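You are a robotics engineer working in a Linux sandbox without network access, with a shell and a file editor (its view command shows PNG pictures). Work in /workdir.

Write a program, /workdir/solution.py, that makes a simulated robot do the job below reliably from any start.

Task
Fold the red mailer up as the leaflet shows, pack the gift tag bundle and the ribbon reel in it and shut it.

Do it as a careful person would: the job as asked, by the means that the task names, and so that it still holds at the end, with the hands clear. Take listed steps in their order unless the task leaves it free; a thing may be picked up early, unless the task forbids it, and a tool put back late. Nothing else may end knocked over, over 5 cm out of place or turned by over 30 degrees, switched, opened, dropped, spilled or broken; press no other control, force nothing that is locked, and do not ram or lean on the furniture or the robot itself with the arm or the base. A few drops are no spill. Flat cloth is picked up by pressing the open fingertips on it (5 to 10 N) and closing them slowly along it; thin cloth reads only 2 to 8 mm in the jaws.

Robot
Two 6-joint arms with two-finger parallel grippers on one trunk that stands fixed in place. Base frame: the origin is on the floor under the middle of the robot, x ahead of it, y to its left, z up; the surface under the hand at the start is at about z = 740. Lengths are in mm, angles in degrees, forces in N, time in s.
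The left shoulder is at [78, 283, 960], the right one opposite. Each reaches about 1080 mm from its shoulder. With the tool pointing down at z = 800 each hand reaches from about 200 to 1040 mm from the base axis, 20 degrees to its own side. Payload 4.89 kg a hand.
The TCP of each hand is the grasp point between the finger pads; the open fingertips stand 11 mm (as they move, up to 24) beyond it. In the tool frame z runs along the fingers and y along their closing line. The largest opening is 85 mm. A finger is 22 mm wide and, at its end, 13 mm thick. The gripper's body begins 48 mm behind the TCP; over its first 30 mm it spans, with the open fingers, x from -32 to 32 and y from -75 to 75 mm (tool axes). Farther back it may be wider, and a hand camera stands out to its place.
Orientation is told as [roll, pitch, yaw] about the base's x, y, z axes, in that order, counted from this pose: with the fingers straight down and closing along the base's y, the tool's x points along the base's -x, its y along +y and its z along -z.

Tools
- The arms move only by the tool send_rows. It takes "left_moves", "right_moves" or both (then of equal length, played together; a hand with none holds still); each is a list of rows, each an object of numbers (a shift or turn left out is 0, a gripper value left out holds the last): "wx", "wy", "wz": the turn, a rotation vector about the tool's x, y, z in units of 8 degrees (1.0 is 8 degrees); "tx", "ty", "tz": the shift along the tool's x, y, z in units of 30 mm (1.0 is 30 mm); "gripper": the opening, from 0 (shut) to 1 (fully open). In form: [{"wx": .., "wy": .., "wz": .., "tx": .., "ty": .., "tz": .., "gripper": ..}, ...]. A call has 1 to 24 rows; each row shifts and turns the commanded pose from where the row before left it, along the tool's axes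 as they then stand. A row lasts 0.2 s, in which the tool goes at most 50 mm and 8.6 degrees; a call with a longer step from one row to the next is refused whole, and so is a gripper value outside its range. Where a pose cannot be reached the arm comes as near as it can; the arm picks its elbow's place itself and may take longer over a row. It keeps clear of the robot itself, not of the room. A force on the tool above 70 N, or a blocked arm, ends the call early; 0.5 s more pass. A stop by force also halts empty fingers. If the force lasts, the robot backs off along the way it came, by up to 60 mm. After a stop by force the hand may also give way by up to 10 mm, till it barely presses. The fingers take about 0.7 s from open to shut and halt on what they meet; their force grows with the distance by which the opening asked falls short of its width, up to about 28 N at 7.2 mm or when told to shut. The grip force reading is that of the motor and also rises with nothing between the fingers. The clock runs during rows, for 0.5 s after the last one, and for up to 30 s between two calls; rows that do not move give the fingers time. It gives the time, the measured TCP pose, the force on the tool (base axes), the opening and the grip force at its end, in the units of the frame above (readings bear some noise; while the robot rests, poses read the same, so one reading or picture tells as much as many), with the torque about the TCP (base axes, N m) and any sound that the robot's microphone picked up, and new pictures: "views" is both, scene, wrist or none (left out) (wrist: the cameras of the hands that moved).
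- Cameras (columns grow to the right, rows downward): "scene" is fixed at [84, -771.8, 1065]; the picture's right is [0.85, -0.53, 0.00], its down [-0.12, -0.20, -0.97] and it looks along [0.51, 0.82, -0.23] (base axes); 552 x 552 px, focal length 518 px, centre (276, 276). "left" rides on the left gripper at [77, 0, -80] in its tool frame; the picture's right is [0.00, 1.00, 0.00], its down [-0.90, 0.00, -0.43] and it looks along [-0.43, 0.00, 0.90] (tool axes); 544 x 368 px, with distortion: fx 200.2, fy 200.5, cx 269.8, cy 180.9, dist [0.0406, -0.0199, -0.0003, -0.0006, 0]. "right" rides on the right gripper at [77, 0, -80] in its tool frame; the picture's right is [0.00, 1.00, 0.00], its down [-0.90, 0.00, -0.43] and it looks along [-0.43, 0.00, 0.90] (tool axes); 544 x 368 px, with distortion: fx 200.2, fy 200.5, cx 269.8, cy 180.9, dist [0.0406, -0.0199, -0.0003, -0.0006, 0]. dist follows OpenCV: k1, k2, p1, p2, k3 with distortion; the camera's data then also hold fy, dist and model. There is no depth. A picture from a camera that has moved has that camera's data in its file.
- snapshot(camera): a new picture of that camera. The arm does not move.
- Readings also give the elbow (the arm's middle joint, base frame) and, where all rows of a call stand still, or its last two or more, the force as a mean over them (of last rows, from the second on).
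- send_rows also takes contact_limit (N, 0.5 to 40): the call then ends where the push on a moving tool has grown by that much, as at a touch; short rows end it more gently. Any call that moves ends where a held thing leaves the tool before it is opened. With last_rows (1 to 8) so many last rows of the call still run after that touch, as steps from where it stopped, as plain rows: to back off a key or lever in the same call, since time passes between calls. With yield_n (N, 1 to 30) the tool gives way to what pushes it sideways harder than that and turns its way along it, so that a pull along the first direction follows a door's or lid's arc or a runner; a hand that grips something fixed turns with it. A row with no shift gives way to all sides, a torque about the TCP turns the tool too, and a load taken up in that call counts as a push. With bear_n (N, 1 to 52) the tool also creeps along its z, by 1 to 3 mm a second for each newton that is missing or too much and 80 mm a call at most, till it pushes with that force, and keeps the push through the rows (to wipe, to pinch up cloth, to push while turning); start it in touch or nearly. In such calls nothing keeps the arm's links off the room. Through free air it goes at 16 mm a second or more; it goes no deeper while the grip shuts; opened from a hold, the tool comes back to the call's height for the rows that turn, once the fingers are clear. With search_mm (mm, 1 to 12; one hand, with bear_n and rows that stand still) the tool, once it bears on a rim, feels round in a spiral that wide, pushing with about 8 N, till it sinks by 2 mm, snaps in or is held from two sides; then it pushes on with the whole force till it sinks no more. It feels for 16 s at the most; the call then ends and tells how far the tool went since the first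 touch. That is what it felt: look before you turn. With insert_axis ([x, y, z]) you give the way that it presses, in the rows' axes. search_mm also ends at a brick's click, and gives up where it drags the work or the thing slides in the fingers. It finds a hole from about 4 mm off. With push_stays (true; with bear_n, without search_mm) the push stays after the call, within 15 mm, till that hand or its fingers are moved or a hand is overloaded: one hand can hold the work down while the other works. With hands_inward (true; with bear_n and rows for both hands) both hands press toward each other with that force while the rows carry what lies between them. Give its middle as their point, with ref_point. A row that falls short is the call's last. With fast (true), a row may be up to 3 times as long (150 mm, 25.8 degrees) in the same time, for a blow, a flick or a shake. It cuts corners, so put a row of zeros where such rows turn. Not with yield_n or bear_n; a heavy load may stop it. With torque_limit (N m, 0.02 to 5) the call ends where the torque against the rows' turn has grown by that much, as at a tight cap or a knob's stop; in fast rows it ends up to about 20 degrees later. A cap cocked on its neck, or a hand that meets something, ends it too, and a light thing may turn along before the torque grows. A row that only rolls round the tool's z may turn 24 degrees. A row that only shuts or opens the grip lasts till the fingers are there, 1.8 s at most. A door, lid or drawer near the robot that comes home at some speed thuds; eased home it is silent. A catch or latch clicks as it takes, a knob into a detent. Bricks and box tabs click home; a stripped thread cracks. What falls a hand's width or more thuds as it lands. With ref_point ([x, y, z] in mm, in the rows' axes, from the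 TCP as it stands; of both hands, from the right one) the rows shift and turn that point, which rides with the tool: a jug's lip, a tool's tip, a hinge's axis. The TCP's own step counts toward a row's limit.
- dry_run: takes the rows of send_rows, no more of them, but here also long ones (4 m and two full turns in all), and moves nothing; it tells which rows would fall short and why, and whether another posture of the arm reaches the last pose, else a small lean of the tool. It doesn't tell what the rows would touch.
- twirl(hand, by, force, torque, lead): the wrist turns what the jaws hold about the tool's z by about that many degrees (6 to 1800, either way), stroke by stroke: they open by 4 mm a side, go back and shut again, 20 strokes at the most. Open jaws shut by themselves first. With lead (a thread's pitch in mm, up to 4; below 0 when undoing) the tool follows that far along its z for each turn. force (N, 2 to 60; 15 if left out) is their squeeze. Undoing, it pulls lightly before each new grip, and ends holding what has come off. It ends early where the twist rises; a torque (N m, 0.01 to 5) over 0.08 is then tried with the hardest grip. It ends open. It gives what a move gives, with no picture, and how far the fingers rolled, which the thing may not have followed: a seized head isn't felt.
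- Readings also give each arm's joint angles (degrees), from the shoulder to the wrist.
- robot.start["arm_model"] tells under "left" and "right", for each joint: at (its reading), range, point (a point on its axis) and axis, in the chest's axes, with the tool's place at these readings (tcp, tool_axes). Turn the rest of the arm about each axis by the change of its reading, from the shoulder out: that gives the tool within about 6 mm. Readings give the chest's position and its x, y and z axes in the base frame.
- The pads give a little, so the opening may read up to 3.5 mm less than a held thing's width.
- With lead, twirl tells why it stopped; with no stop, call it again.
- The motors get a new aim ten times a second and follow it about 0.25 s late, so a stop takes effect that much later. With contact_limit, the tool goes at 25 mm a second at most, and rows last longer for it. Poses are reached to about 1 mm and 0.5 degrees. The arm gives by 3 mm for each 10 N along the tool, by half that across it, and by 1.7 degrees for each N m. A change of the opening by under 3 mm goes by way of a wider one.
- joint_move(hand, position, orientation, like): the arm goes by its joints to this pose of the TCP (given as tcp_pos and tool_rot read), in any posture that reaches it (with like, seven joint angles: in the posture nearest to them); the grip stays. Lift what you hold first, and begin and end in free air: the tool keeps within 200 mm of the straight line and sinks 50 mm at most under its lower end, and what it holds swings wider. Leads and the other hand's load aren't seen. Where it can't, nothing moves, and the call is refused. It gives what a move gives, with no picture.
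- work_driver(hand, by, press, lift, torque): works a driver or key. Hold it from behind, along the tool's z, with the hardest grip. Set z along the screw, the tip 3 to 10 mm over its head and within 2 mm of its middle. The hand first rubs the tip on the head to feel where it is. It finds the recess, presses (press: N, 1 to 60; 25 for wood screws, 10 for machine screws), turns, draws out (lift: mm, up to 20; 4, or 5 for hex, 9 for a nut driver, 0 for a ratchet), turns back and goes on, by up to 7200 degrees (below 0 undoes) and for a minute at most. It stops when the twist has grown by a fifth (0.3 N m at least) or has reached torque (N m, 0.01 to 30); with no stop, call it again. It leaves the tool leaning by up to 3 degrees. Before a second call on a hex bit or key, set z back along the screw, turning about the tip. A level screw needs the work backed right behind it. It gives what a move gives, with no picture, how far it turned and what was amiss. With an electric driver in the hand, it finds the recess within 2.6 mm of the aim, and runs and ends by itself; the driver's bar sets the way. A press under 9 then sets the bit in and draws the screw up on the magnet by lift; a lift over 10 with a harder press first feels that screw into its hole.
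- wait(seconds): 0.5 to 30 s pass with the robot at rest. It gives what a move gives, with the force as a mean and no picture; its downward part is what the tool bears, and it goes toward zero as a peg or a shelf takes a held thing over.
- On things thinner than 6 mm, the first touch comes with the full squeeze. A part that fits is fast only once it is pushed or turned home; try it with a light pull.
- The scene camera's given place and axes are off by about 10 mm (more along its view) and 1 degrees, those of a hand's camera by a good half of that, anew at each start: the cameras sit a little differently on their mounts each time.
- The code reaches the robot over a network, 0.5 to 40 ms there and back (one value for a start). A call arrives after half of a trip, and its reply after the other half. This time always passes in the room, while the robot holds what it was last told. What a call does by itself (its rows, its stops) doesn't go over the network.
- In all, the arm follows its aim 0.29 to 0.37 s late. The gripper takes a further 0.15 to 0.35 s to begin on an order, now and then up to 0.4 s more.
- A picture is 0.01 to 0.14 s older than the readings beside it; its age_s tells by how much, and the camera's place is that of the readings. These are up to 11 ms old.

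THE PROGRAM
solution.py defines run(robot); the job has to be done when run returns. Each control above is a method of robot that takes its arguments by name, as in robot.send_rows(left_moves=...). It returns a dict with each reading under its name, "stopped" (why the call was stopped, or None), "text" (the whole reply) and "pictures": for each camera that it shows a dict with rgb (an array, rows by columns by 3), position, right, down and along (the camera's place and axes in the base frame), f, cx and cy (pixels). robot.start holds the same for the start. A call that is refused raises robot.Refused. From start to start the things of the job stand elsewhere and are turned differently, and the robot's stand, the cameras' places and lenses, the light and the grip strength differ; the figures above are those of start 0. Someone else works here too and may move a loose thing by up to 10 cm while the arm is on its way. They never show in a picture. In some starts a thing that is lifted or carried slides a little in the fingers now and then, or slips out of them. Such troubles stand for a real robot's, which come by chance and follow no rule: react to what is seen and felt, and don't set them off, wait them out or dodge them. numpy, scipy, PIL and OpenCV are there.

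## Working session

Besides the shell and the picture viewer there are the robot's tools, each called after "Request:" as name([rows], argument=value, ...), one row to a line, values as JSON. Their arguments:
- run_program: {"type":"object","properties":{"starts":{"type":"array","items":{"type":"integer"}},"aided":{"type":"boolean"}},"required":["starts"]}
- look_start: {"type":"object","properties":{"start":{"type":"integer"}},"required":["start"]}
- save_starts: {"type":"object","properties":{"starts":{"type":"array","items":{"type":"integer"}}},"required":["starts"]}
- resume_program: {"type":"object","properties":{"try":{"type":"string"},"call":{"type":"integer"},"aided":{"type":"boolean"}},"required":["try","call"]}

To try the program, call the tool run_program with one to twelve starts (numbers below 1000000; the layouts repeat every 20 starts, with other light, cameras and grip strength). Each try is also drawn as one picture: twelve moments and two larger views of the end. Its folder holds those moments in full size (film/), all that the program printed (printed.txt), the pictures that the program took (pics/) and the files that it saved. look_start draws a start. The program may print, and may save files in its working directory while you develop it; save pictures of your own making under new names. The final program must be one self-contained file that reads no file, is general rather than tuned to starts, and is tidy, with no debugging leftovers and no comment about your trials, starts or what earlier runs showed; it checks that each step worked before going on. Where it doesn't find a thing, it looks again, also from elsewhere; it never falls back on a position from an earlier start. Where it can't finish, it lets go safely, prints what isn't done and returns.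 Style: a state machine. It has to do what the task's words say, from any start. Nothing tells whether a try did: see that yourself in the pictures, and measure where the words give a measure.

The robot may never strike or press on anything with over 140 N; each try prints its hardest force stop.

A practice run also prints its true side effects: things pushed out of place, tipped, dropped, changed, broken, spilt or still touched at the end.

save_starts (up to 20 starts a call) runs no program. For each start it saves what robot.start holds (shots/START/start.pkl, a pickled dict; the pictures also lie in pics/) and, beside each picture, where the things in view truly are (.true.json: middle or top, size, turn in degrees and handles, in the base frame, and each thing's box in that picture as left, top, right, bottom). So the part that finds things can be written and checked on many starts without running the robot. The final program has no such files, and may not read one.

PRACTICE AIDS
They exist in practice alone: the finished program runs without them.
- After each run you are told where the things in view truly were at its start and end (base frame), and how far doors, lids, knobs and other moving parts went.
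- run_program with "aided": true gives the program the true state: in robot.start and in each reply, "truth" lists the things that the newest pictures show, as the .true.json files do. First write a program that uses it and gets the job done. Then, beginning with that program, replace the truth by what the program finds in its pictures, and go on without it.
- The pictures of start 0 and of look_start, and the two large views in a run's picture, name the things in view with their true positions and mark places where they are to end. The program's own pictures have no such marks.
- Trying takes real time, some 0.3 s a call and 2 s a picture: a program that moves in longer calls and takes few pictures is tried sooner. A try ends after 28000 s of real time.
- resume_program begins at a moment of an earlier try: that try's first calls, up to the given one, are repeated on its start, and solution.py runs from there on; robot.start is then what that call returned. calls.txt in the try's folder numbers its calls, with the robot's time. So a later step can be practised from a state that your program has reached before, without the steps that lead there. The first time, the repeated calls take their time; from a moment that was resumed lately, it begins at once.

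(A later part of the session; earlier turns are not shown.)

```bash
cd /workdir; ls; ls my | head -100; wc -l src/*; diff -r src my/src_061 | head -400
```

```text
L
S
S2
b.py
my
pics
runs
shots
solution.py
src
start0
a.png
b.png
bundle.pkl
bundle.py
c.png
cam.py
check.py
dev.py
e1.py
e2.py
e3.py
ed.py
layouts.py
lib.py
list_truth.py
mean.png
mock.py
mod.py
mont.py
scenes0.png
scenes1.png
src_057
src_061
src_v1
t1.py
t10.py
t2.py
t3.py
t30.py
t31.py
t32.py
t4.py
t5.py
t6.py
t7.py
t8.py
t9.py
x.py
x1.py
x2.py
  127 src/a_geom.py
  386 src/b_vision.py
  175 src/c_rig.py
  896 src/d_job.py
 1584 total
diff -r src/b_vision.py my/src_061/b_vision.py
73c73
< def is_white(rgb, reddest=1.1, least=130):
---
> def is_white(rgb):
75,80c75
<     return hue(rgb, (0.8, reddest), (0.75, 1.1), least) & (r + b > 1.74 * g) & (b < 1.15 * r)
< 
< 
< def is_pale(rgb):
<     """White, also in the reddish shade inside the box."""
<     return is_white(rgb, 1.25, 110)
---
>     return hue(rgb, (0.8, 1.1), (0.75, 1.1), 130) & (r + b > 1.74 * g) & (b < 1.15 * r)
164c159
<                  {is_pale: [polygon(*((26 * cos(a), 26 * sin(a)) for a in range(0, 360, 15)))]}),
---
>                  {is_white: [polygon(*((26 * cos(a), 26 * sin(a)) for a in range(0, 360, 15)))]}),
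diff -r src/c_rig.py my/src_061/c_rig.py
117c117
<                     self.press_again(hand)
---
>                     self.press(hand, self.pressing[hand])
138,143d137
<     def settle(self, hand):
<         """Makes up for what the hand's measured pose lacks of the ordered one."""
<         goal = self.aim[hand]
<         self.sync(hand)
<         self.go({hand: goal}, hold=2)
< 
153,159d146
< 
<     def press_again(self, hand):
<         """Takes up a push that has lapsed."""
<         height = self.tip(hand)[2]
<         self.press(hand, self.pressing[hand])
<         if self.tip(hand)[2] < height - 15:
<             raise Trouble("the fingers have slipped off what they held down")
diff -r src/d_job.py my/src_061/d_job.py
181d180
< ASIDE = 212  # a hand this far to the side of the box's middle is clear of the lid's wings
283,284d281
<             if self.beside_box(name):
<                 raise Trouble(f"the {item.title} lies too near the box")
308,317d304
<     def check_level(self, hand, name):
<         """Makes sure that the item has not swung down in the fingers: its far end must hide what lies beyond it."""
<         item, frame, pose = ITEMS[name], bench(0, 0), self.arms.pose(hand)
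<         held = grasp(frame, name)
<         end = frame.to_world([(x, item.length / 2 - 18, item.height) for x in range(-12, 13, 3)])
<         view, = self.views([hand])
<         rgb, _ = view.colours_at(pose.position + (end - held.position) @ held.axes @ pose.axes.T)
<         if (is_mat(rgb) | is_red(rgb)).mean() > 0.5:
<             raise Trouble(f"the {item.title} has slid in the fingers")
< 
330,332d316
<     def side_of(self, name):
<         return "right" if self.mailer.to_local(self.items[name].origin)[0] > 0 else "left"
< 
337,341d320
<     def beside_box(self, name):
<         """Whether an item lies so near the standing box that the open hand would meet a wall or a wing."""
<         x, y, _ = self.mailer.to_local(self.items[name].origin)
<         return self.mailer["back"] > 65 and abs(x) < ASIDE - 15 and -140 < y < 200 and not self.in_box(name)
< 
367c346
<         """Brings an item in over a side wall, ahead of the lid and its wings, or back out if something is amiss."""
---
>         """Brings an item in over a side wall, ahead of the lid and its wings."""
374,385c353,356
<         way = [over(ASIDE * SIDE[hand], -10), over(x, -10), over(x, y)]
<         self.carry(hand, name, way[:1], TABLE_Z + WALL + 22)
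<         self.check_level(hand, name)
<         self.carry(hand, name, way[1:], TABLE_Z + WALL + 22)
<         try:
<             self.check_level(hand, name)
<             self.locate(self.views())
<             self.carry(hand, name, [over(x, y)], TABLE_Z + WALL + 18)
<             self.set_down(hand, name, over(x, y))
<         except Trouble:
<             self.carry(hand, name, way[1::-1], TABLE_Z + WALL + 62)
<             raise
---
>         self.carry(hand, name, [over(210 * SIDE[hand], -10), over(x, -10), over(x, y)], TABLE_Z + WALL + 22)
>         self.locate(self.views())
>         self.carry(hand, name, [over(x, y)], TABLE_Z + WALL + 18)
>         self.set_down(hand, name, over(x, y))
388c359
<         hand = self.side_of(name)
---
>         hand = nearer_hand(self.items[name])
716,726d686
<     def make_room(self, name):
<         """Slides the box away from an item that lies close beside it."""
<         hand = OTHER[self.side_of(name)]
<         gap = abs(self.mailer.to_local(self.items[name].origin)[0])
<         shift = SIDE[hand] * (ASIDE + 8 - gap) * self.mailer.axes[:, 0]
<         self.hold_front(hand)
<         self.arms.go({hand: shifted(self.arms.aim[hand], shift)}, step=15)
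<         self.mailer = self.mailer.but(dict(zip("xy", self.mailer.origin + shift)))
<         self.let_go(hand)
<         self.inspect()
< 
750,754c710,713
<     def hold_box(self, outward=4):
<         """Presses on the top of the left wall, with the fingertips far enough `outward` for the lid to pass them."""
<         arms = self.arms
<         pose = self.at((-SIDE_X - CARD / 2, 0, 63), camera=180, lean=25, toward=180, opening=55, offset=(-outward, 0))
<         if "left" not in arms.pressing or abs((arms.tip("left") - tip_of(pose)) @ self.mailer.axes[:, 0]) > 3.5:
---
>     def hold_box(self):
>         """Presses on the top of the left wall, clear of the lid's way."""
>         if "left" not in self.arms.pressing:
>             pose = self.at((-SIDE_X - CARD / 2, 0, 63), camera=180, lean=25, toward=180, opening=55, offset=(-6, 0))
756,759c715,717
<             arms.settle("left")
<             arms.press("left", 22)
<         if self.mailer.to_local(arms.tip("left"))[2] < 45:
<             raise Trouble("the box is not under the fingers")
---
>             self.arms.press("left", 22)
>             if self.mailer.to_local(self.arms.tip("left"))[2] < 45:
>                 raise Trouble("the box is not under the fingers")
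766c724
<         self.hold_box(2)
---
>         self.hold_box()
778d735
<         self.arms.ease_off("left")
848,849c805
<         packing = len(self.locked) == 2 and len(self.packed) < 2
<         if closing < 115 and m["flap"] < 42 and self.astray() and not packing:
---
>         if closing < 115 and m["flap"] < 42 and self.astray():
861c817
<                 return ("make_room" if self.beside_box(name) else "pack"), name
---
>                 return "pack", name
869c825
<         if closing < 171 or m["back"] < 87.5 or not self.lid_pressed:
---
>         if closing < 171 or not self.lid_pressed:
```

```bash
cd /workdir; cat src/a_geom.py src/b_vision.py
```

```text
import re
from collections import Counter, namedtuple
from functools import partial

import cv2
import numpy as np
from scipy.ndimage import map_coordinates
from scipy.spatial.transform import Rotation

HANDS = ("left", "right")
SIDE = {"left": -1, "right": 1}
OTHER = {"left": "right", "right": "left"}
TABLE_Z = 740.0
FACING = -90  # the mailer's yaw with its front wall toward the robot


class Trouble(Exception):
    """A step did not work."""


def vec(*values):
    return np.array(values, float)


def sin(degrees):
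    return np.sin(np.radians(degrees))


def cos(degrees):
    return np.cos(np.radians(degrees))


def wrap(degrees):
    return (degrees + 180) % 360 - 180


def turn(axis, degrees):
    axis = np.eye(3)["xyz".index(axis)] if isinstance(axis, str) else vec(*axis)
    return cv2.Rodrigues(axis / np.linalg.norm(axis) * np.radians(degrees))[0]


# ------------------------------------------------------------------------------------------------ the mailer
# Mailer frame: origin on the table under the middle of the base, X to the right, Y toward the lid, Z up.
CARD = 1.6
WALL_Y, LID_Y, FLAP_Y = 50.9, 108.3, 207.8
SIDE_X, TOP_X, INNER_X, EDGE_X = 80.9, 137.9, 142.7, 198.3
EAR_X, WING_X, WING_EDGE_X = 78.5, 72.5, 121.4


def panel_table():
    """name -> (parent, point on the crease, crease axis, outline in the flat blank)"""
    def symmetric(half):
        return half + [(-x, y) for x, y in reversed(half) if x]

    ear = [(EAR_X, 52.7), (120.8, 52.7), (125.4, 57.7), (125.4, 90.6), (100.5, 105), (EAR_X, 106.6)]
    wing = [(WING_X, 110.5), (81, 112), (89, 115.3), (97, 121), (105, 129), (113.5, 140), (WING_EDGE_X, 152.4),
            (WING_EDGE_X, 185.8), (WING_X, 203.3)]
    front = [(0, -97.5), (7.4, -100.6), (10.5, -108.2), (EAR_X, -108.2), (EAR_X, -WALL_Y)]
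    flap = [(68.3, FLAP_Y), (68.3, 237.3), (66.2, 247.3), (57.5, 256.5), (46.8, 259.2)]
    table = {
        "base": (None, None, None, symmetric([(SIDE_X, -WALL_Y), (SIDE_X, WALL_Y)])),
        "front": ("base", (0, -WALL_Y), (-1, 0), symmetric(front)),
        "back": ("base", (0, WALL_Y), (1, 0), symmetric([(EAR_X, WALL_Y), (EAR_X, LID_Y)])),
        "lid": ("back", (0, LID_Y), (1, 0), symmetric([(WING_X, LID_Y), (WING_X, FLAP_Y)])),
        "flap": ("lid", (0, FLAP_Y), (1, 0), symmetric(flap)),
    }
    for hand, s in SIDE.items():
        for name, parent, outline in (
                ("front ear", "front", [(x, -y) for x, y in ear]),
                ("back ear", "back", ear),
                ("outer", "base", [(SIDE_X, -52.2), (TOP_X, -52.2), (TOP_X, 52.2), (SIDE_X, 52.2)]),
                ("top", f"{hand} outer", [(TOP_X, -48.8), (INNER_X, -48.8), (INNER_X, 48.8), (TOP_X, 48.8)]),
                ("inner", f"{hand} top", [(INNER_X, -48.7), (EDGE_X, -45.8), (EDGE_X, 45.8), (INNER_X, 48.7)]),
                ("wing", "lid", wing)):
            table[f"{hand} {name}"] = (parent, (s * outline[0][0], 0), (0, -s), [(s * x, y) for x, y in outline])
    return table


PANELS = panel_table()


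class Mailer:
    """Where the mailer is (x, y, z, yaw) and how far each of its creases is folded, in degrees."""

    def __init__(self, x, y, z, yaw):
        self.state = {"x": x, "y": y, "z": z, "yaw": yaw, **{name: 0.0 for name in PANELS if name != "base"}}

    def __getitem__(self, key):
        return self.state[key]

    def but(self, changes):
        other = Mailer(0, 0, 0, 0)
        other.state = {**self.state, **changes}
        return other

    @property
    def origin(self):
        return vec(self["x"], self["y"], self["z"])

    @property
    def axes(self):
        return turn("z", self["yaw"])

    def to_world(self, points):
        return np.asarray(points, float) @ self.axes.T + self.origin

    def to_local(self, points):
        return (np.asarray(points, float) - self.origin) @ self.axes

    def frames(self):
        """name -> (R, t), which take a point of the flat blank to where it now is in the base frame."""
        frames = {"base": (self.axes, self.origin)}
        for name, (parent, point, axis, _) in PANELS.items():
            if parent:
                R, t = frames[parent]
                fold, pivot = turn((*axis, 0), self[name]), vec(*point, CARD / 2)
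                frames[name] = (R @ fold, t + R @ (pivot - fold @ pivot))
        return frames

    def outlines(self):
        return {name: np.array([(x, y, CARD / 2) for x, y in PANELS[name][3]]) @ R.T + t
                for name, (R, t) in self.frames().items()}


def bench(x, y):
    """A frame on the table with the axes of a mailer that faces the robot."""
    return Mailer(x, y, TABLE_Z, FACING)


# ------------------------------------------------------------------------------------------------ seeing
MAX_SLANT = 1.65  # squared tangent of the widest angle at which the lens model is trusted
MAT = vec(150, 175, 135)


def balanced(rgb):
    """The picture with its brightness and colour cast set so that the green mat has the colour MAT."""
    rgb = np.asarray(rgb, np.float32)
    green = 2 * rgb[..., 1] / (rgb[..., 0] + rgb[..., 2] + 1)
    mat = rgb[(green > 1.07) & (green < 1.25) & (rgb.min(-1) > 70)]
    return rgb * (MAT / np.median(mat, 0)).astype(np.float32) if len(mat) > 3000 else rgb


class View:
    """A hand camera's picture. `mount` (3 shifts in mm, 3 turns in degrees) corrects the camera's given pose."""

    def __init__(self, hand, picture, mount):
        self.hand, self.picture = hand, picture
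        self.rgb = balanced(picture["rgb"])
        self.signs = signs(self.rgb[::2, ::2])
        self.remount(mount)

    def remount(self, mount):
        u, _, vt = np.linalg.svd(np.array([self.picture[key] for key in ("right", "down", "along")], float).T)
        self.position = vec(*self.picture["position"]) + u @ vt @ mount[:3]
        self.axes = u @ vt @ cv2.Rodrigues(np.radians(mount[3:]))[0]

    def project(self, points):
        """Pixels of base-frame points, and whether each is in the picture."""
        c = self.picture
        local = (np.asarray(points, float) - self.position) @ self.axes
        depth = np.maximum(local[..., 2], 1)
        x, y = local[..., 0] / depth, local[..., 1] / depth
        slant = x * x + y * y
        k1, k2, p1, p2, k3 = c.get("dist", np.zeros(5))
        r2 = np.minimum(slant, 2.2)
        radial = 1 + r2 * (k1 + r2 * (k2 + r2 * k3))
        u = c["f"] * (x * radial + 2 * p1 * x * y + p2 * (r2 + 2 * x * x)) + c["cx"]
        v = c.get("fy", c["f"]) * (y * radial + p1 * (r2 + 2 * y * y) + 2 * p2 * x * y) + c["cy"]
        rows, columns = self.rgb.shape[:2]
        seen = (slant < MAX_SLANT) & (u > 1) & (u < columns - 2) & (v > 1) & (v < rows - 2)
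        return np.stack([u, v], -1), seen

    def colours(self, pixels):
        return np.stack([map_coordinates(self.rgb[..., i], [pixels[..., 1], pixels[..., 0]], order=1, mode="nearest")
                         for i in range(3)], -1)

    def colours_at(self, points):
        pixels, seen = self.project(points)
        return self.colours(pixels), seen


def redness(rgb):
    return (rgb[..., 0] - rgb[..., 1]) / (rgb[..., 0] + rgb[..., 1] + 20)


def hue(rgb, red, blue, least=40):
    """Where red and blue, as shares of green, lie within the given bounds and green is at least `least`."""
    r, g, b = np.moveaxis(rgb, -1, 0)
    return (g > least) & (r > red[0] * g) & (r < red[1] * g) & (b > blue[0] * g) & (b < blue[1] * g)


def is_red(rgb):
    return (redness(rgb) > 0.26) & (rgb[..., 2] < 1.1 * rgb[..., 1] + 8)


def is_mat(rgb):
    return hue(rgb, (0.78, 0.92), (0.68, 0.86), 85)


def is_white(rgb, reddest=1.1, least=130):
    r, g, b = np.moveaxis(rgb, -1, 0)
    return hue(rgb, (0.8, reddest), (0.75, 1.1), least) & (r + b > 1.74 * g) & (b < 1.15 * r)


def is_pale(rgb):
    """White, also in the reddish shade inside the box."""
    return is_white(rgb, 1.25, 110)


def is_kraft(rgb):
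    return hue(rgb, (1.08, 1.5), (0.42, 0.72), 60)


def is_band(rgb):
    return hue(rgb, (0.3, 0.76), (0.45, 0.82))


def verdicts(rgb, test):
    """1 where the colour passes the test, -1 where it does not, and 0 where it is dark grey, as the fingers are."""
    return np.where(test(rgb), 1, -1 * ((rgb.max(-1) > 90) | is_red(rgb))).astype(np.float32)


def signs(rgb):
    return np.where(is_red(rgb), 1, np.where(is_mat(rgb), -1, -0.5 * is_white(rgb)))


class Ground:
    """A level grid, on which pictures from several places are laid together."""

    def __init__(self, middle, reach, cell, z):
        self.corner, self.cell = vec(*middle) - reach, cell
        xs, ys = (np.arange(low, high, cell) for low, high in zip(self.corner, vec(*middle) + reach))
        self.points = np.stack([*np.meshgrid(xs, ys, indexing="ij"), np.full((len(xs), len(ys)), z)], -1)

    def votes(self, views, test):
        """Each view's verdicts on the cells that it sees steeply enough to be free of glare."""
        votes = []
        for view in views:
            rgb, seen = view.colours_at(self.points)
            ray = view.position - self.points
            votes.append(verdicts(rgb, test) * (seen & (ray[..., 2] > 0.6 * np.linalg.norm(ray, axis=-1))))
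        return np.array(votes)

    def evidence(self, views, test):
        votes = self.votes(views, test)
        return votes.sum(0) / np.maximum(np.abs(votes).sum(0), 1)

    def mask(self, outlines):
        mask = np.zeros(self.points.shape[:2], np.uint8)
        for outline in outlines:
            cells = (outline[:, :2] - self.corner)[:, ::-1] / self.cell
            cv2.fillPoly(mask, [np.round(cells * 8).astype(np.int32)], 1, shift=3)
        return mask

    def depth(self, mask):
        """How far each cell lies inside the mask, in mm."""
        return np.minimum(cv2.distanceTransform(mask.astype(np.uint8), cv2.DIST_L2, 5), 1e3) * self.cell


def find_shape(views, ground, parts, yaws, rim):
    """Where a flat shape best covers its colours. `parts`: colour test -> outlines; `rim`: their borders' width.

    Returns a score, which is 1 for a perfect match, and the shape's frame."""
    reach = max(np.linalg.norm(outline[:, :2], axis=1).max() for part in parts.values() for outline in part) + rim
    stencil = Ground((0, 0), (np.ceil(reach / ground.cell) + 1e-3) * ground.cell, ground.cell, 0)
    stencil.corner = np.round(stencil.corner / ground.cell) * ground.cell
    layers = {test: cv2.GaussianBlur(ground.evidence(views, test), (0, 0), 0.7) for test in parts}
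    best = (-1, None)
    for yaw in yaws:
        score = 0
        for test, outlines in parts.items():
            shape = stencil.mask([outline @ turn("z", yaw).T for outline in outlines]) > 0
            inner, outer = shape & (stencil.depth(shape) <= rim), ~shape & (stencil.depth(~shape) <= rim)
            kernel = (shape / shape.sum() + inner / inner.sum() - 2 * outer / outer.sum()) / 4 / len(parts)
            score += cv2.filter2D(layers[test], -1, kernel.astype(np.float32), borderType=cv2.BORDER_CONSTANT)
        cell = np.unravel_index(score.argmax(), score.shape)
        if score[cell] > best[0]:
            best = (score[cell], Mailer(*ground.points[cell][:2], TABLE_Z, yaw))
    return best


def polygon(*corners):
    return np.array([(x, y, 0.0) for x, y in corners])


# hold: where along its length (Y) it is taken; lean: how far the hand then leans toward the robot;
# least: the lowest score of its parts that counts as a find.
Item = namedtuple("Item", "title width length height hold lean least parts")
ITEMS = {
    "reel": Item("ribbon reel", 52, 52, 18, 0, 12, 0.6,
                 {is_pale: [polygon(*((26 * cos(a), 26 * sin(a)) for a in range(0, 360, 15)))]}),
    "bundle": Item("gift tag bundle", 44, 80, 16, -18, 0, 0.4,
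                   {is_band: [polygon((-22, -26), (22, -26), (22, 10), (-22, 10))],
                    is_kraft: [polygon((-22, -40), (22, -40), (22, -26), (-22, -26)),
                               polygon((-22, 10), (22, 10), (22, 30), (12, 40), (-12, 40), (-22, 30))]}),
}
WHOLE_TABLE = (620, 0), vec(440, 640)


def find_blank(views):
    """The flat blank's rough pose, or None."""
    parts = {is_red: list(Mailer(0, 0, 0, 0).outlines().values())}
    score, blank = find_shape(views, Ground(*WHOLE_TABLE, 4, TABLE_Z), parts, range(-180, 180, 4), 16)
    return blank if score > 0.5 else None


def find_item(views, name, area=WHOLE_TABLE, cell=3.0):
    """The frame of an item that lies flat, with its Y along the item and away from the robot, or None."""
    item = ITEMS[name]
    yaws = [FACING] if item.width == item.length else np.arange(-180, 180, 3 * cell)
    score, frame = find_shape(views, Ground(*area, cell, TABLE_Z + item.height), item.parts, yaws, 9)
    return frame.but({"yaw": FACING + wrap(2 * (frame["yaw"] - FACING)) / 2}) if score > item.least else None


def footprint(name, frame):
    x, y = ITEMS[name].width / 2, ITEMS[name].length / 2
    return frame.to_world(polygon((-x, -y), (x, -y), (x, y), (-x, y)))


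def front_line(ground, mask):
    """The two ends of the longest straight piece of the mask's border toward the robot, or None."""
    columns = np.flatnonzero(mask.sum(0) > 3)
    if len(columns) < 25:
        return None
    x, y, _ = ground.points[mask.argmax(0)[columns], columns].T
    offsets = x - np.linspace(-0.4, 0.4, 81)[:, None] * y
    fellows = (np.abs(offsets[:, :, None] - offsets[:, None]) < ground.cell).reshape(-1, len(x))
    on_line = np.flatnonzero(fellows[fellows.sum(1).argmax()])
    on_line = max(np.split(on_line, np.flatnonzero(np.diff(y[on_line]) > 90) + 1), key=len)
    ends = y[on_line][[0, -1]]
    return polygon(*zip(np.polyval(np.polyfit(y[on_line], x[on_line], 1), ends) - ground.cell / 2, ends))


class Table:
    """The green mat: how much room each place on it has, its front edge, and the foot of the leaflet."""

    def __init__(self, views, things):
        self.ground = ground = Ground(*WHOLE_TABLE, 4, TABLE_Z)
        x, y, _ = np.moveaxis(ground.points, -1, 0)
        mat = ground.depth((ground.votes(views, is_mat) > 0).any(0)) > 6
        middle = np.flatnonzero(mat.any(0) & (np.abs(y[0]) < 350))
        if not len(middle):
            raise Trouble("the mat was not found")
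        self.edge = float(np.percentile(x[mat.argmax(0)[middle], 0], 25)) - 6
        loose = (ground.depth(ground.mask(things) == 0) < 25) & (x > self.edge)
        self.room = ground.depth(mat | loose)
        white = (ground.evidence(views, is_white) > 0) & ~mat
        self.foot = front_line(ground, white & (x > self.edge + 200) & (x < self.edge + 600) & (np.abs(y) < 440))
        self.back = self.edge + 500 if self.foot is None else self.foot[:, 0].min()

    def snag(self, mailer):
        """A frame on the leaflet's foot where that stands on the mailer or touches it, or None."""
        if self.foot is None:
            return None
        line = np.linspace(*self.foot, 100)
        gaps = self.ground.depth(self.ground.mask(mailer.outlines().values()) == 0)
        near = gaps[tuple(np.round((line[:, :2] - self.ground.corner) / self.ground.cell).astype(int).T)] < 7
        x, y, _ = self.foot[0] - self.foot[1]
        return Mailer(*line[near].mean(0)[:2], TABLE_Z, np.degrees(np.arctan2(y, x))) if near.any() else None


def edge_table():
    """Points along the panels' outlines in the flat blank: panel name, point and outward normal of each."""
    names, points, normals = [], [], []
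    for name, (_, _, _, outline) in PANELS.items():
        corners = np.array([(x, y, CARD / 2) for x, y in outline])
        sense = np.sign(cv2.contourArea(corners[:, :2].astype(np.float32), oriented=True))
        for a, b in zip(corners, np.roll(corners, -1, 0)):
            length = np.linalg.norm(b - a)
            count = int(length / 4)
            for along in (np.arange(count) + 0.5) / max(count, 1):
                point = a + (b - a) * along
                if not (abs(point[0]) > EDGE_X - 1 and abs(point[1]) < 12):
                    names.append(name)
                    points.append(point)
                    normals.append(sense * np.cross(b - a, (0, 0, 1)) / length)
    return np.array(names), np.array(points), np.array(normals)


EDGE_PANELS, EDGE_POINTS, EDGE_NORMALS = edge_table()
EDGES_OF = {name: np.flatnonzero(EDGE_PANELS == name) for name in PANELS}


def edges(mailer):
    """The outline points in the base frame, with their outward normals and their panels' normals."""
    points, outward, faces = np.empty((3, *EDGE_POINTS.shape))
    for name, (R, t) in mailer.frames().items():
        own = EDGES_OF[name]
        points[own], outward[own], faces[own] = EDGE_POINTS[own] @ R.T + t, EDGE_NORMALS[own] @ R.T, R[:, 2]
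    return points, outward, faces


DENSE_OUTLINES = {name: np.concatenate([np.linspace(a, b, int(np.linalg.norm(b - a) / 40) + 1, endpoint=False)
                                        for a, b in zip(outline, np.roll(outline, -1, 0))])
                  for name, outline in Mailer(0, 0, 0, 0).outlines().items()}
OUTLINE_ENDS = np.cumsum([len(outline) for outline in DENSE_OUTLINES.values()])[:-1]


def silhouettes(views, mailer, shrink=1):
    """The mailer's mask in each view, `shrink` times smaller than the picture."""
    points = np.concatenate([DENSE_OUTLINES[name] @ R.T + t for name, (R, t) in mailer.frames().items()])
    for view in views:
        mask = np.zeros(view.rgb[::shrink, ::shrink].shape[:2], np.uint8)
        pixels = np.round(np.clip(view.project(points)[0], -2000, 2000) * 8 / shrink).astype(np.int32)
        for outline in np.split(pixels, OUTLINE_ENDS):
            cv2.fillPoly(mask, [outline], 1, shift=3)
        yield mask


def covered(views, mailer):
    """For each pixel that the mailer would cover: 1 if it is red, -1 if it is mat, and less for other colours."""
    return np.concatenate([view.signs[mask > 0] for view, mask in zip(views, silhouettes(views, mailer, 2))])


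def red_share(views, mailer):
    inside = covered(views, mailer)
    return (inside == 1).sum() / ((np.abs(inside) == 1).sum() + 100)


def stray_share(views, mailer):
    """How much of the red on and around the mailer lies outside its silhouette."""
    near = stray = 0
    for view, mask in zip(views, silhouettes(views, mailer, 2)):
        gaps = cv2.distanceTransform(1 - mask, cv2.DIST_L2, 3)[view.signs == 1]
        near, stray = near + (gaps < 20).sum(), stray + ((gaps > 2) & (gaps < 20)).sum()
    return stray / max(near, 1)


def search_mailer(views, mailer, creases=()):
    """Looks for a pose, and angles of `creases`, that explain the red in the pictures clearly better than `mailer`."""
    area = np.abs(covered(views, mailer)).sum()

    def best_of(first, others, margin=0.0):
        candidates = [first, *others]
        scores = [covered(views, candidate).sum() for candidate in candidates]
        return candidates[np.argmax(scores)] if max(scores) > scores[0] + margin * area else first

    def refolded(best):
        for name in list(creases) * 2:
            best = best_of(best, [best.but({name: angle}) for angle in range(0, 97, 6)], 0.007)
        return best

    shifts = range(-100, 101, 50)
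    moved = best_of(mailer, [mailer.but({"x": mailer["x"] + x, "y": mailer["y"] + y}) for x in shifts for y in shifts])
    for size in (24, 24, 24, 12, 12, 12, 6, 6, 6, 3, 3):
        for key, step in (("x", size), ("y", size), ("yaw", size / 2)):
            moved = best_of(moved, [moved.but({key: moved[key] + way * step}) for way in (-1, 1)])
    return best_of(refolded(mailer), [refolded(moved)], 0.06)


Match = namedtuple("Match", "index lift pixel normal")


def match_edges(view, mailer, reach):
    """Pairs points of the mailer's silhouette with the red border seen within `reach` pixels of each."""
    points, outward, faces = edges(mailer)
    lift = np.sign(((view.position - points) * faces).sum(1))[:, None] * CARD / 2
    points = points + lift * faces
    pixel, seen = view.project(points)
    tangent = view.project(points + np.cross(faces, outward))[0] - pixel
    normal = tangent[:, ::-1] * (1, -1) / (np.linalg.norm(tangent, axis=1)[:, None] + 1e-9)
    normal *= np.sign(((view.project(points + outward)[0] - pixel) * normal).sum(1))[:, None]
    mask, = silhouettes([view], mailer)

    def covered(offset):
        return map_coordinates(mask, (pixel + offset * normal).T[::-1], order=0, mode="nearest") > 0

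    index = np.flatnonzero(seen & covered(-3) & ~covered(2) & ~covered(4))
    steps = np.arange(-reach - 3, reach + 3.1, 0.5)
    rgb = view.colours(pixel[index, None] + steps[:, None] * normal[index, None])
    red, each = rgb[..., 0] - rgb[..., 1], np.arange(len(index))
    drop = (red[:, 4:-8] - red[:, 8:-4]) * (is_red(rgb[:, :-12]) & (redness(rgb[:, 12:]) < 0.1))
    at = (drop * (1 - 0.4 * np.abs(steps[6:-6]) / reach)).argmax(1) + 6
    inside, outside = red[each, at - 6], red[each, at + 6]
    share = sum(red[each, at + k] - outside for k in range(-5, 6)) / np.maximum(inside - outside, 1)
    found = pixel[index] + (steps[at] + (share - 5.5) / 2)[:, None] * normal[index]
    good = (drop[each, at - 6] > 15) & (rgb[each, at + 6, 1] > 1.25 * rgb[each, at - 6, 1] + 8)
    return Match(index[good], lift[index[good]], found[good], normal[index[good]])


def fit_mailer(views, mailer, spread, mounts=None, reaches=(14, 10, 7, 5, 4, 3, 3)):
    """Fits the values named in `spread` (name -> how far it may be off) to the pictures, and `mounts` if given.

    Returns the fitted mailer and the number of edge points that agree with it."""
    keys, hands = list(spread), list(mounts or ())
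    start = np.concatenate([[mailer[key] for key in keys], *(mounts[hand] for hand in hands)])
    prior = 1 / np.concatenate([list(spread.values()), [6, 6, 6, 0.7, 0.7, 0.7] * len(hands)])

    def apply(values):
        for hand, mount in zip(hands, values[len(keys):].reshape(-1, 6)):
            mounts[hand] = mount.copy()
        for view in views if hands else ():
            view.remount(mounts[view.hand])
        return mailer.but(dict(zip(keys, values)))

    def errors(values):
        points, _, faces = edges(apply(values))
        return np.concatenate([((view.project(points[m.index] + m.lift * faces[m.index])[0] - m.pixel) * m.normal).sum(1)
                               for view, m in zip(views, matches)])

    values = start.copy()
    for reach in reaches:
        matches = [match_edges(view, apply(values), reach) for view in views]
        error = errors(values)
        slope = np.stack([(errors(values + 0.01 * unit) - error) / 0.01 for unit in np.eye(len(values))], 1)
        step = np.zeros(len(values))
        for _ in range(8):
            weight = 1 / (1 + ((error + slope @ step) / (reach / 4)) ** 2)
            step = -np.linalg.solve(slope.T @ (slope * weight[:, None]) + np.diag(prior ** 2),
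                                    slope.T @ (error * weight) + prior ** 2 * (values - start))
        values = values + step
    agreeing = int((np.abs(errors(values)) < 1.2).sum())
    return apply(values), agreeing
```

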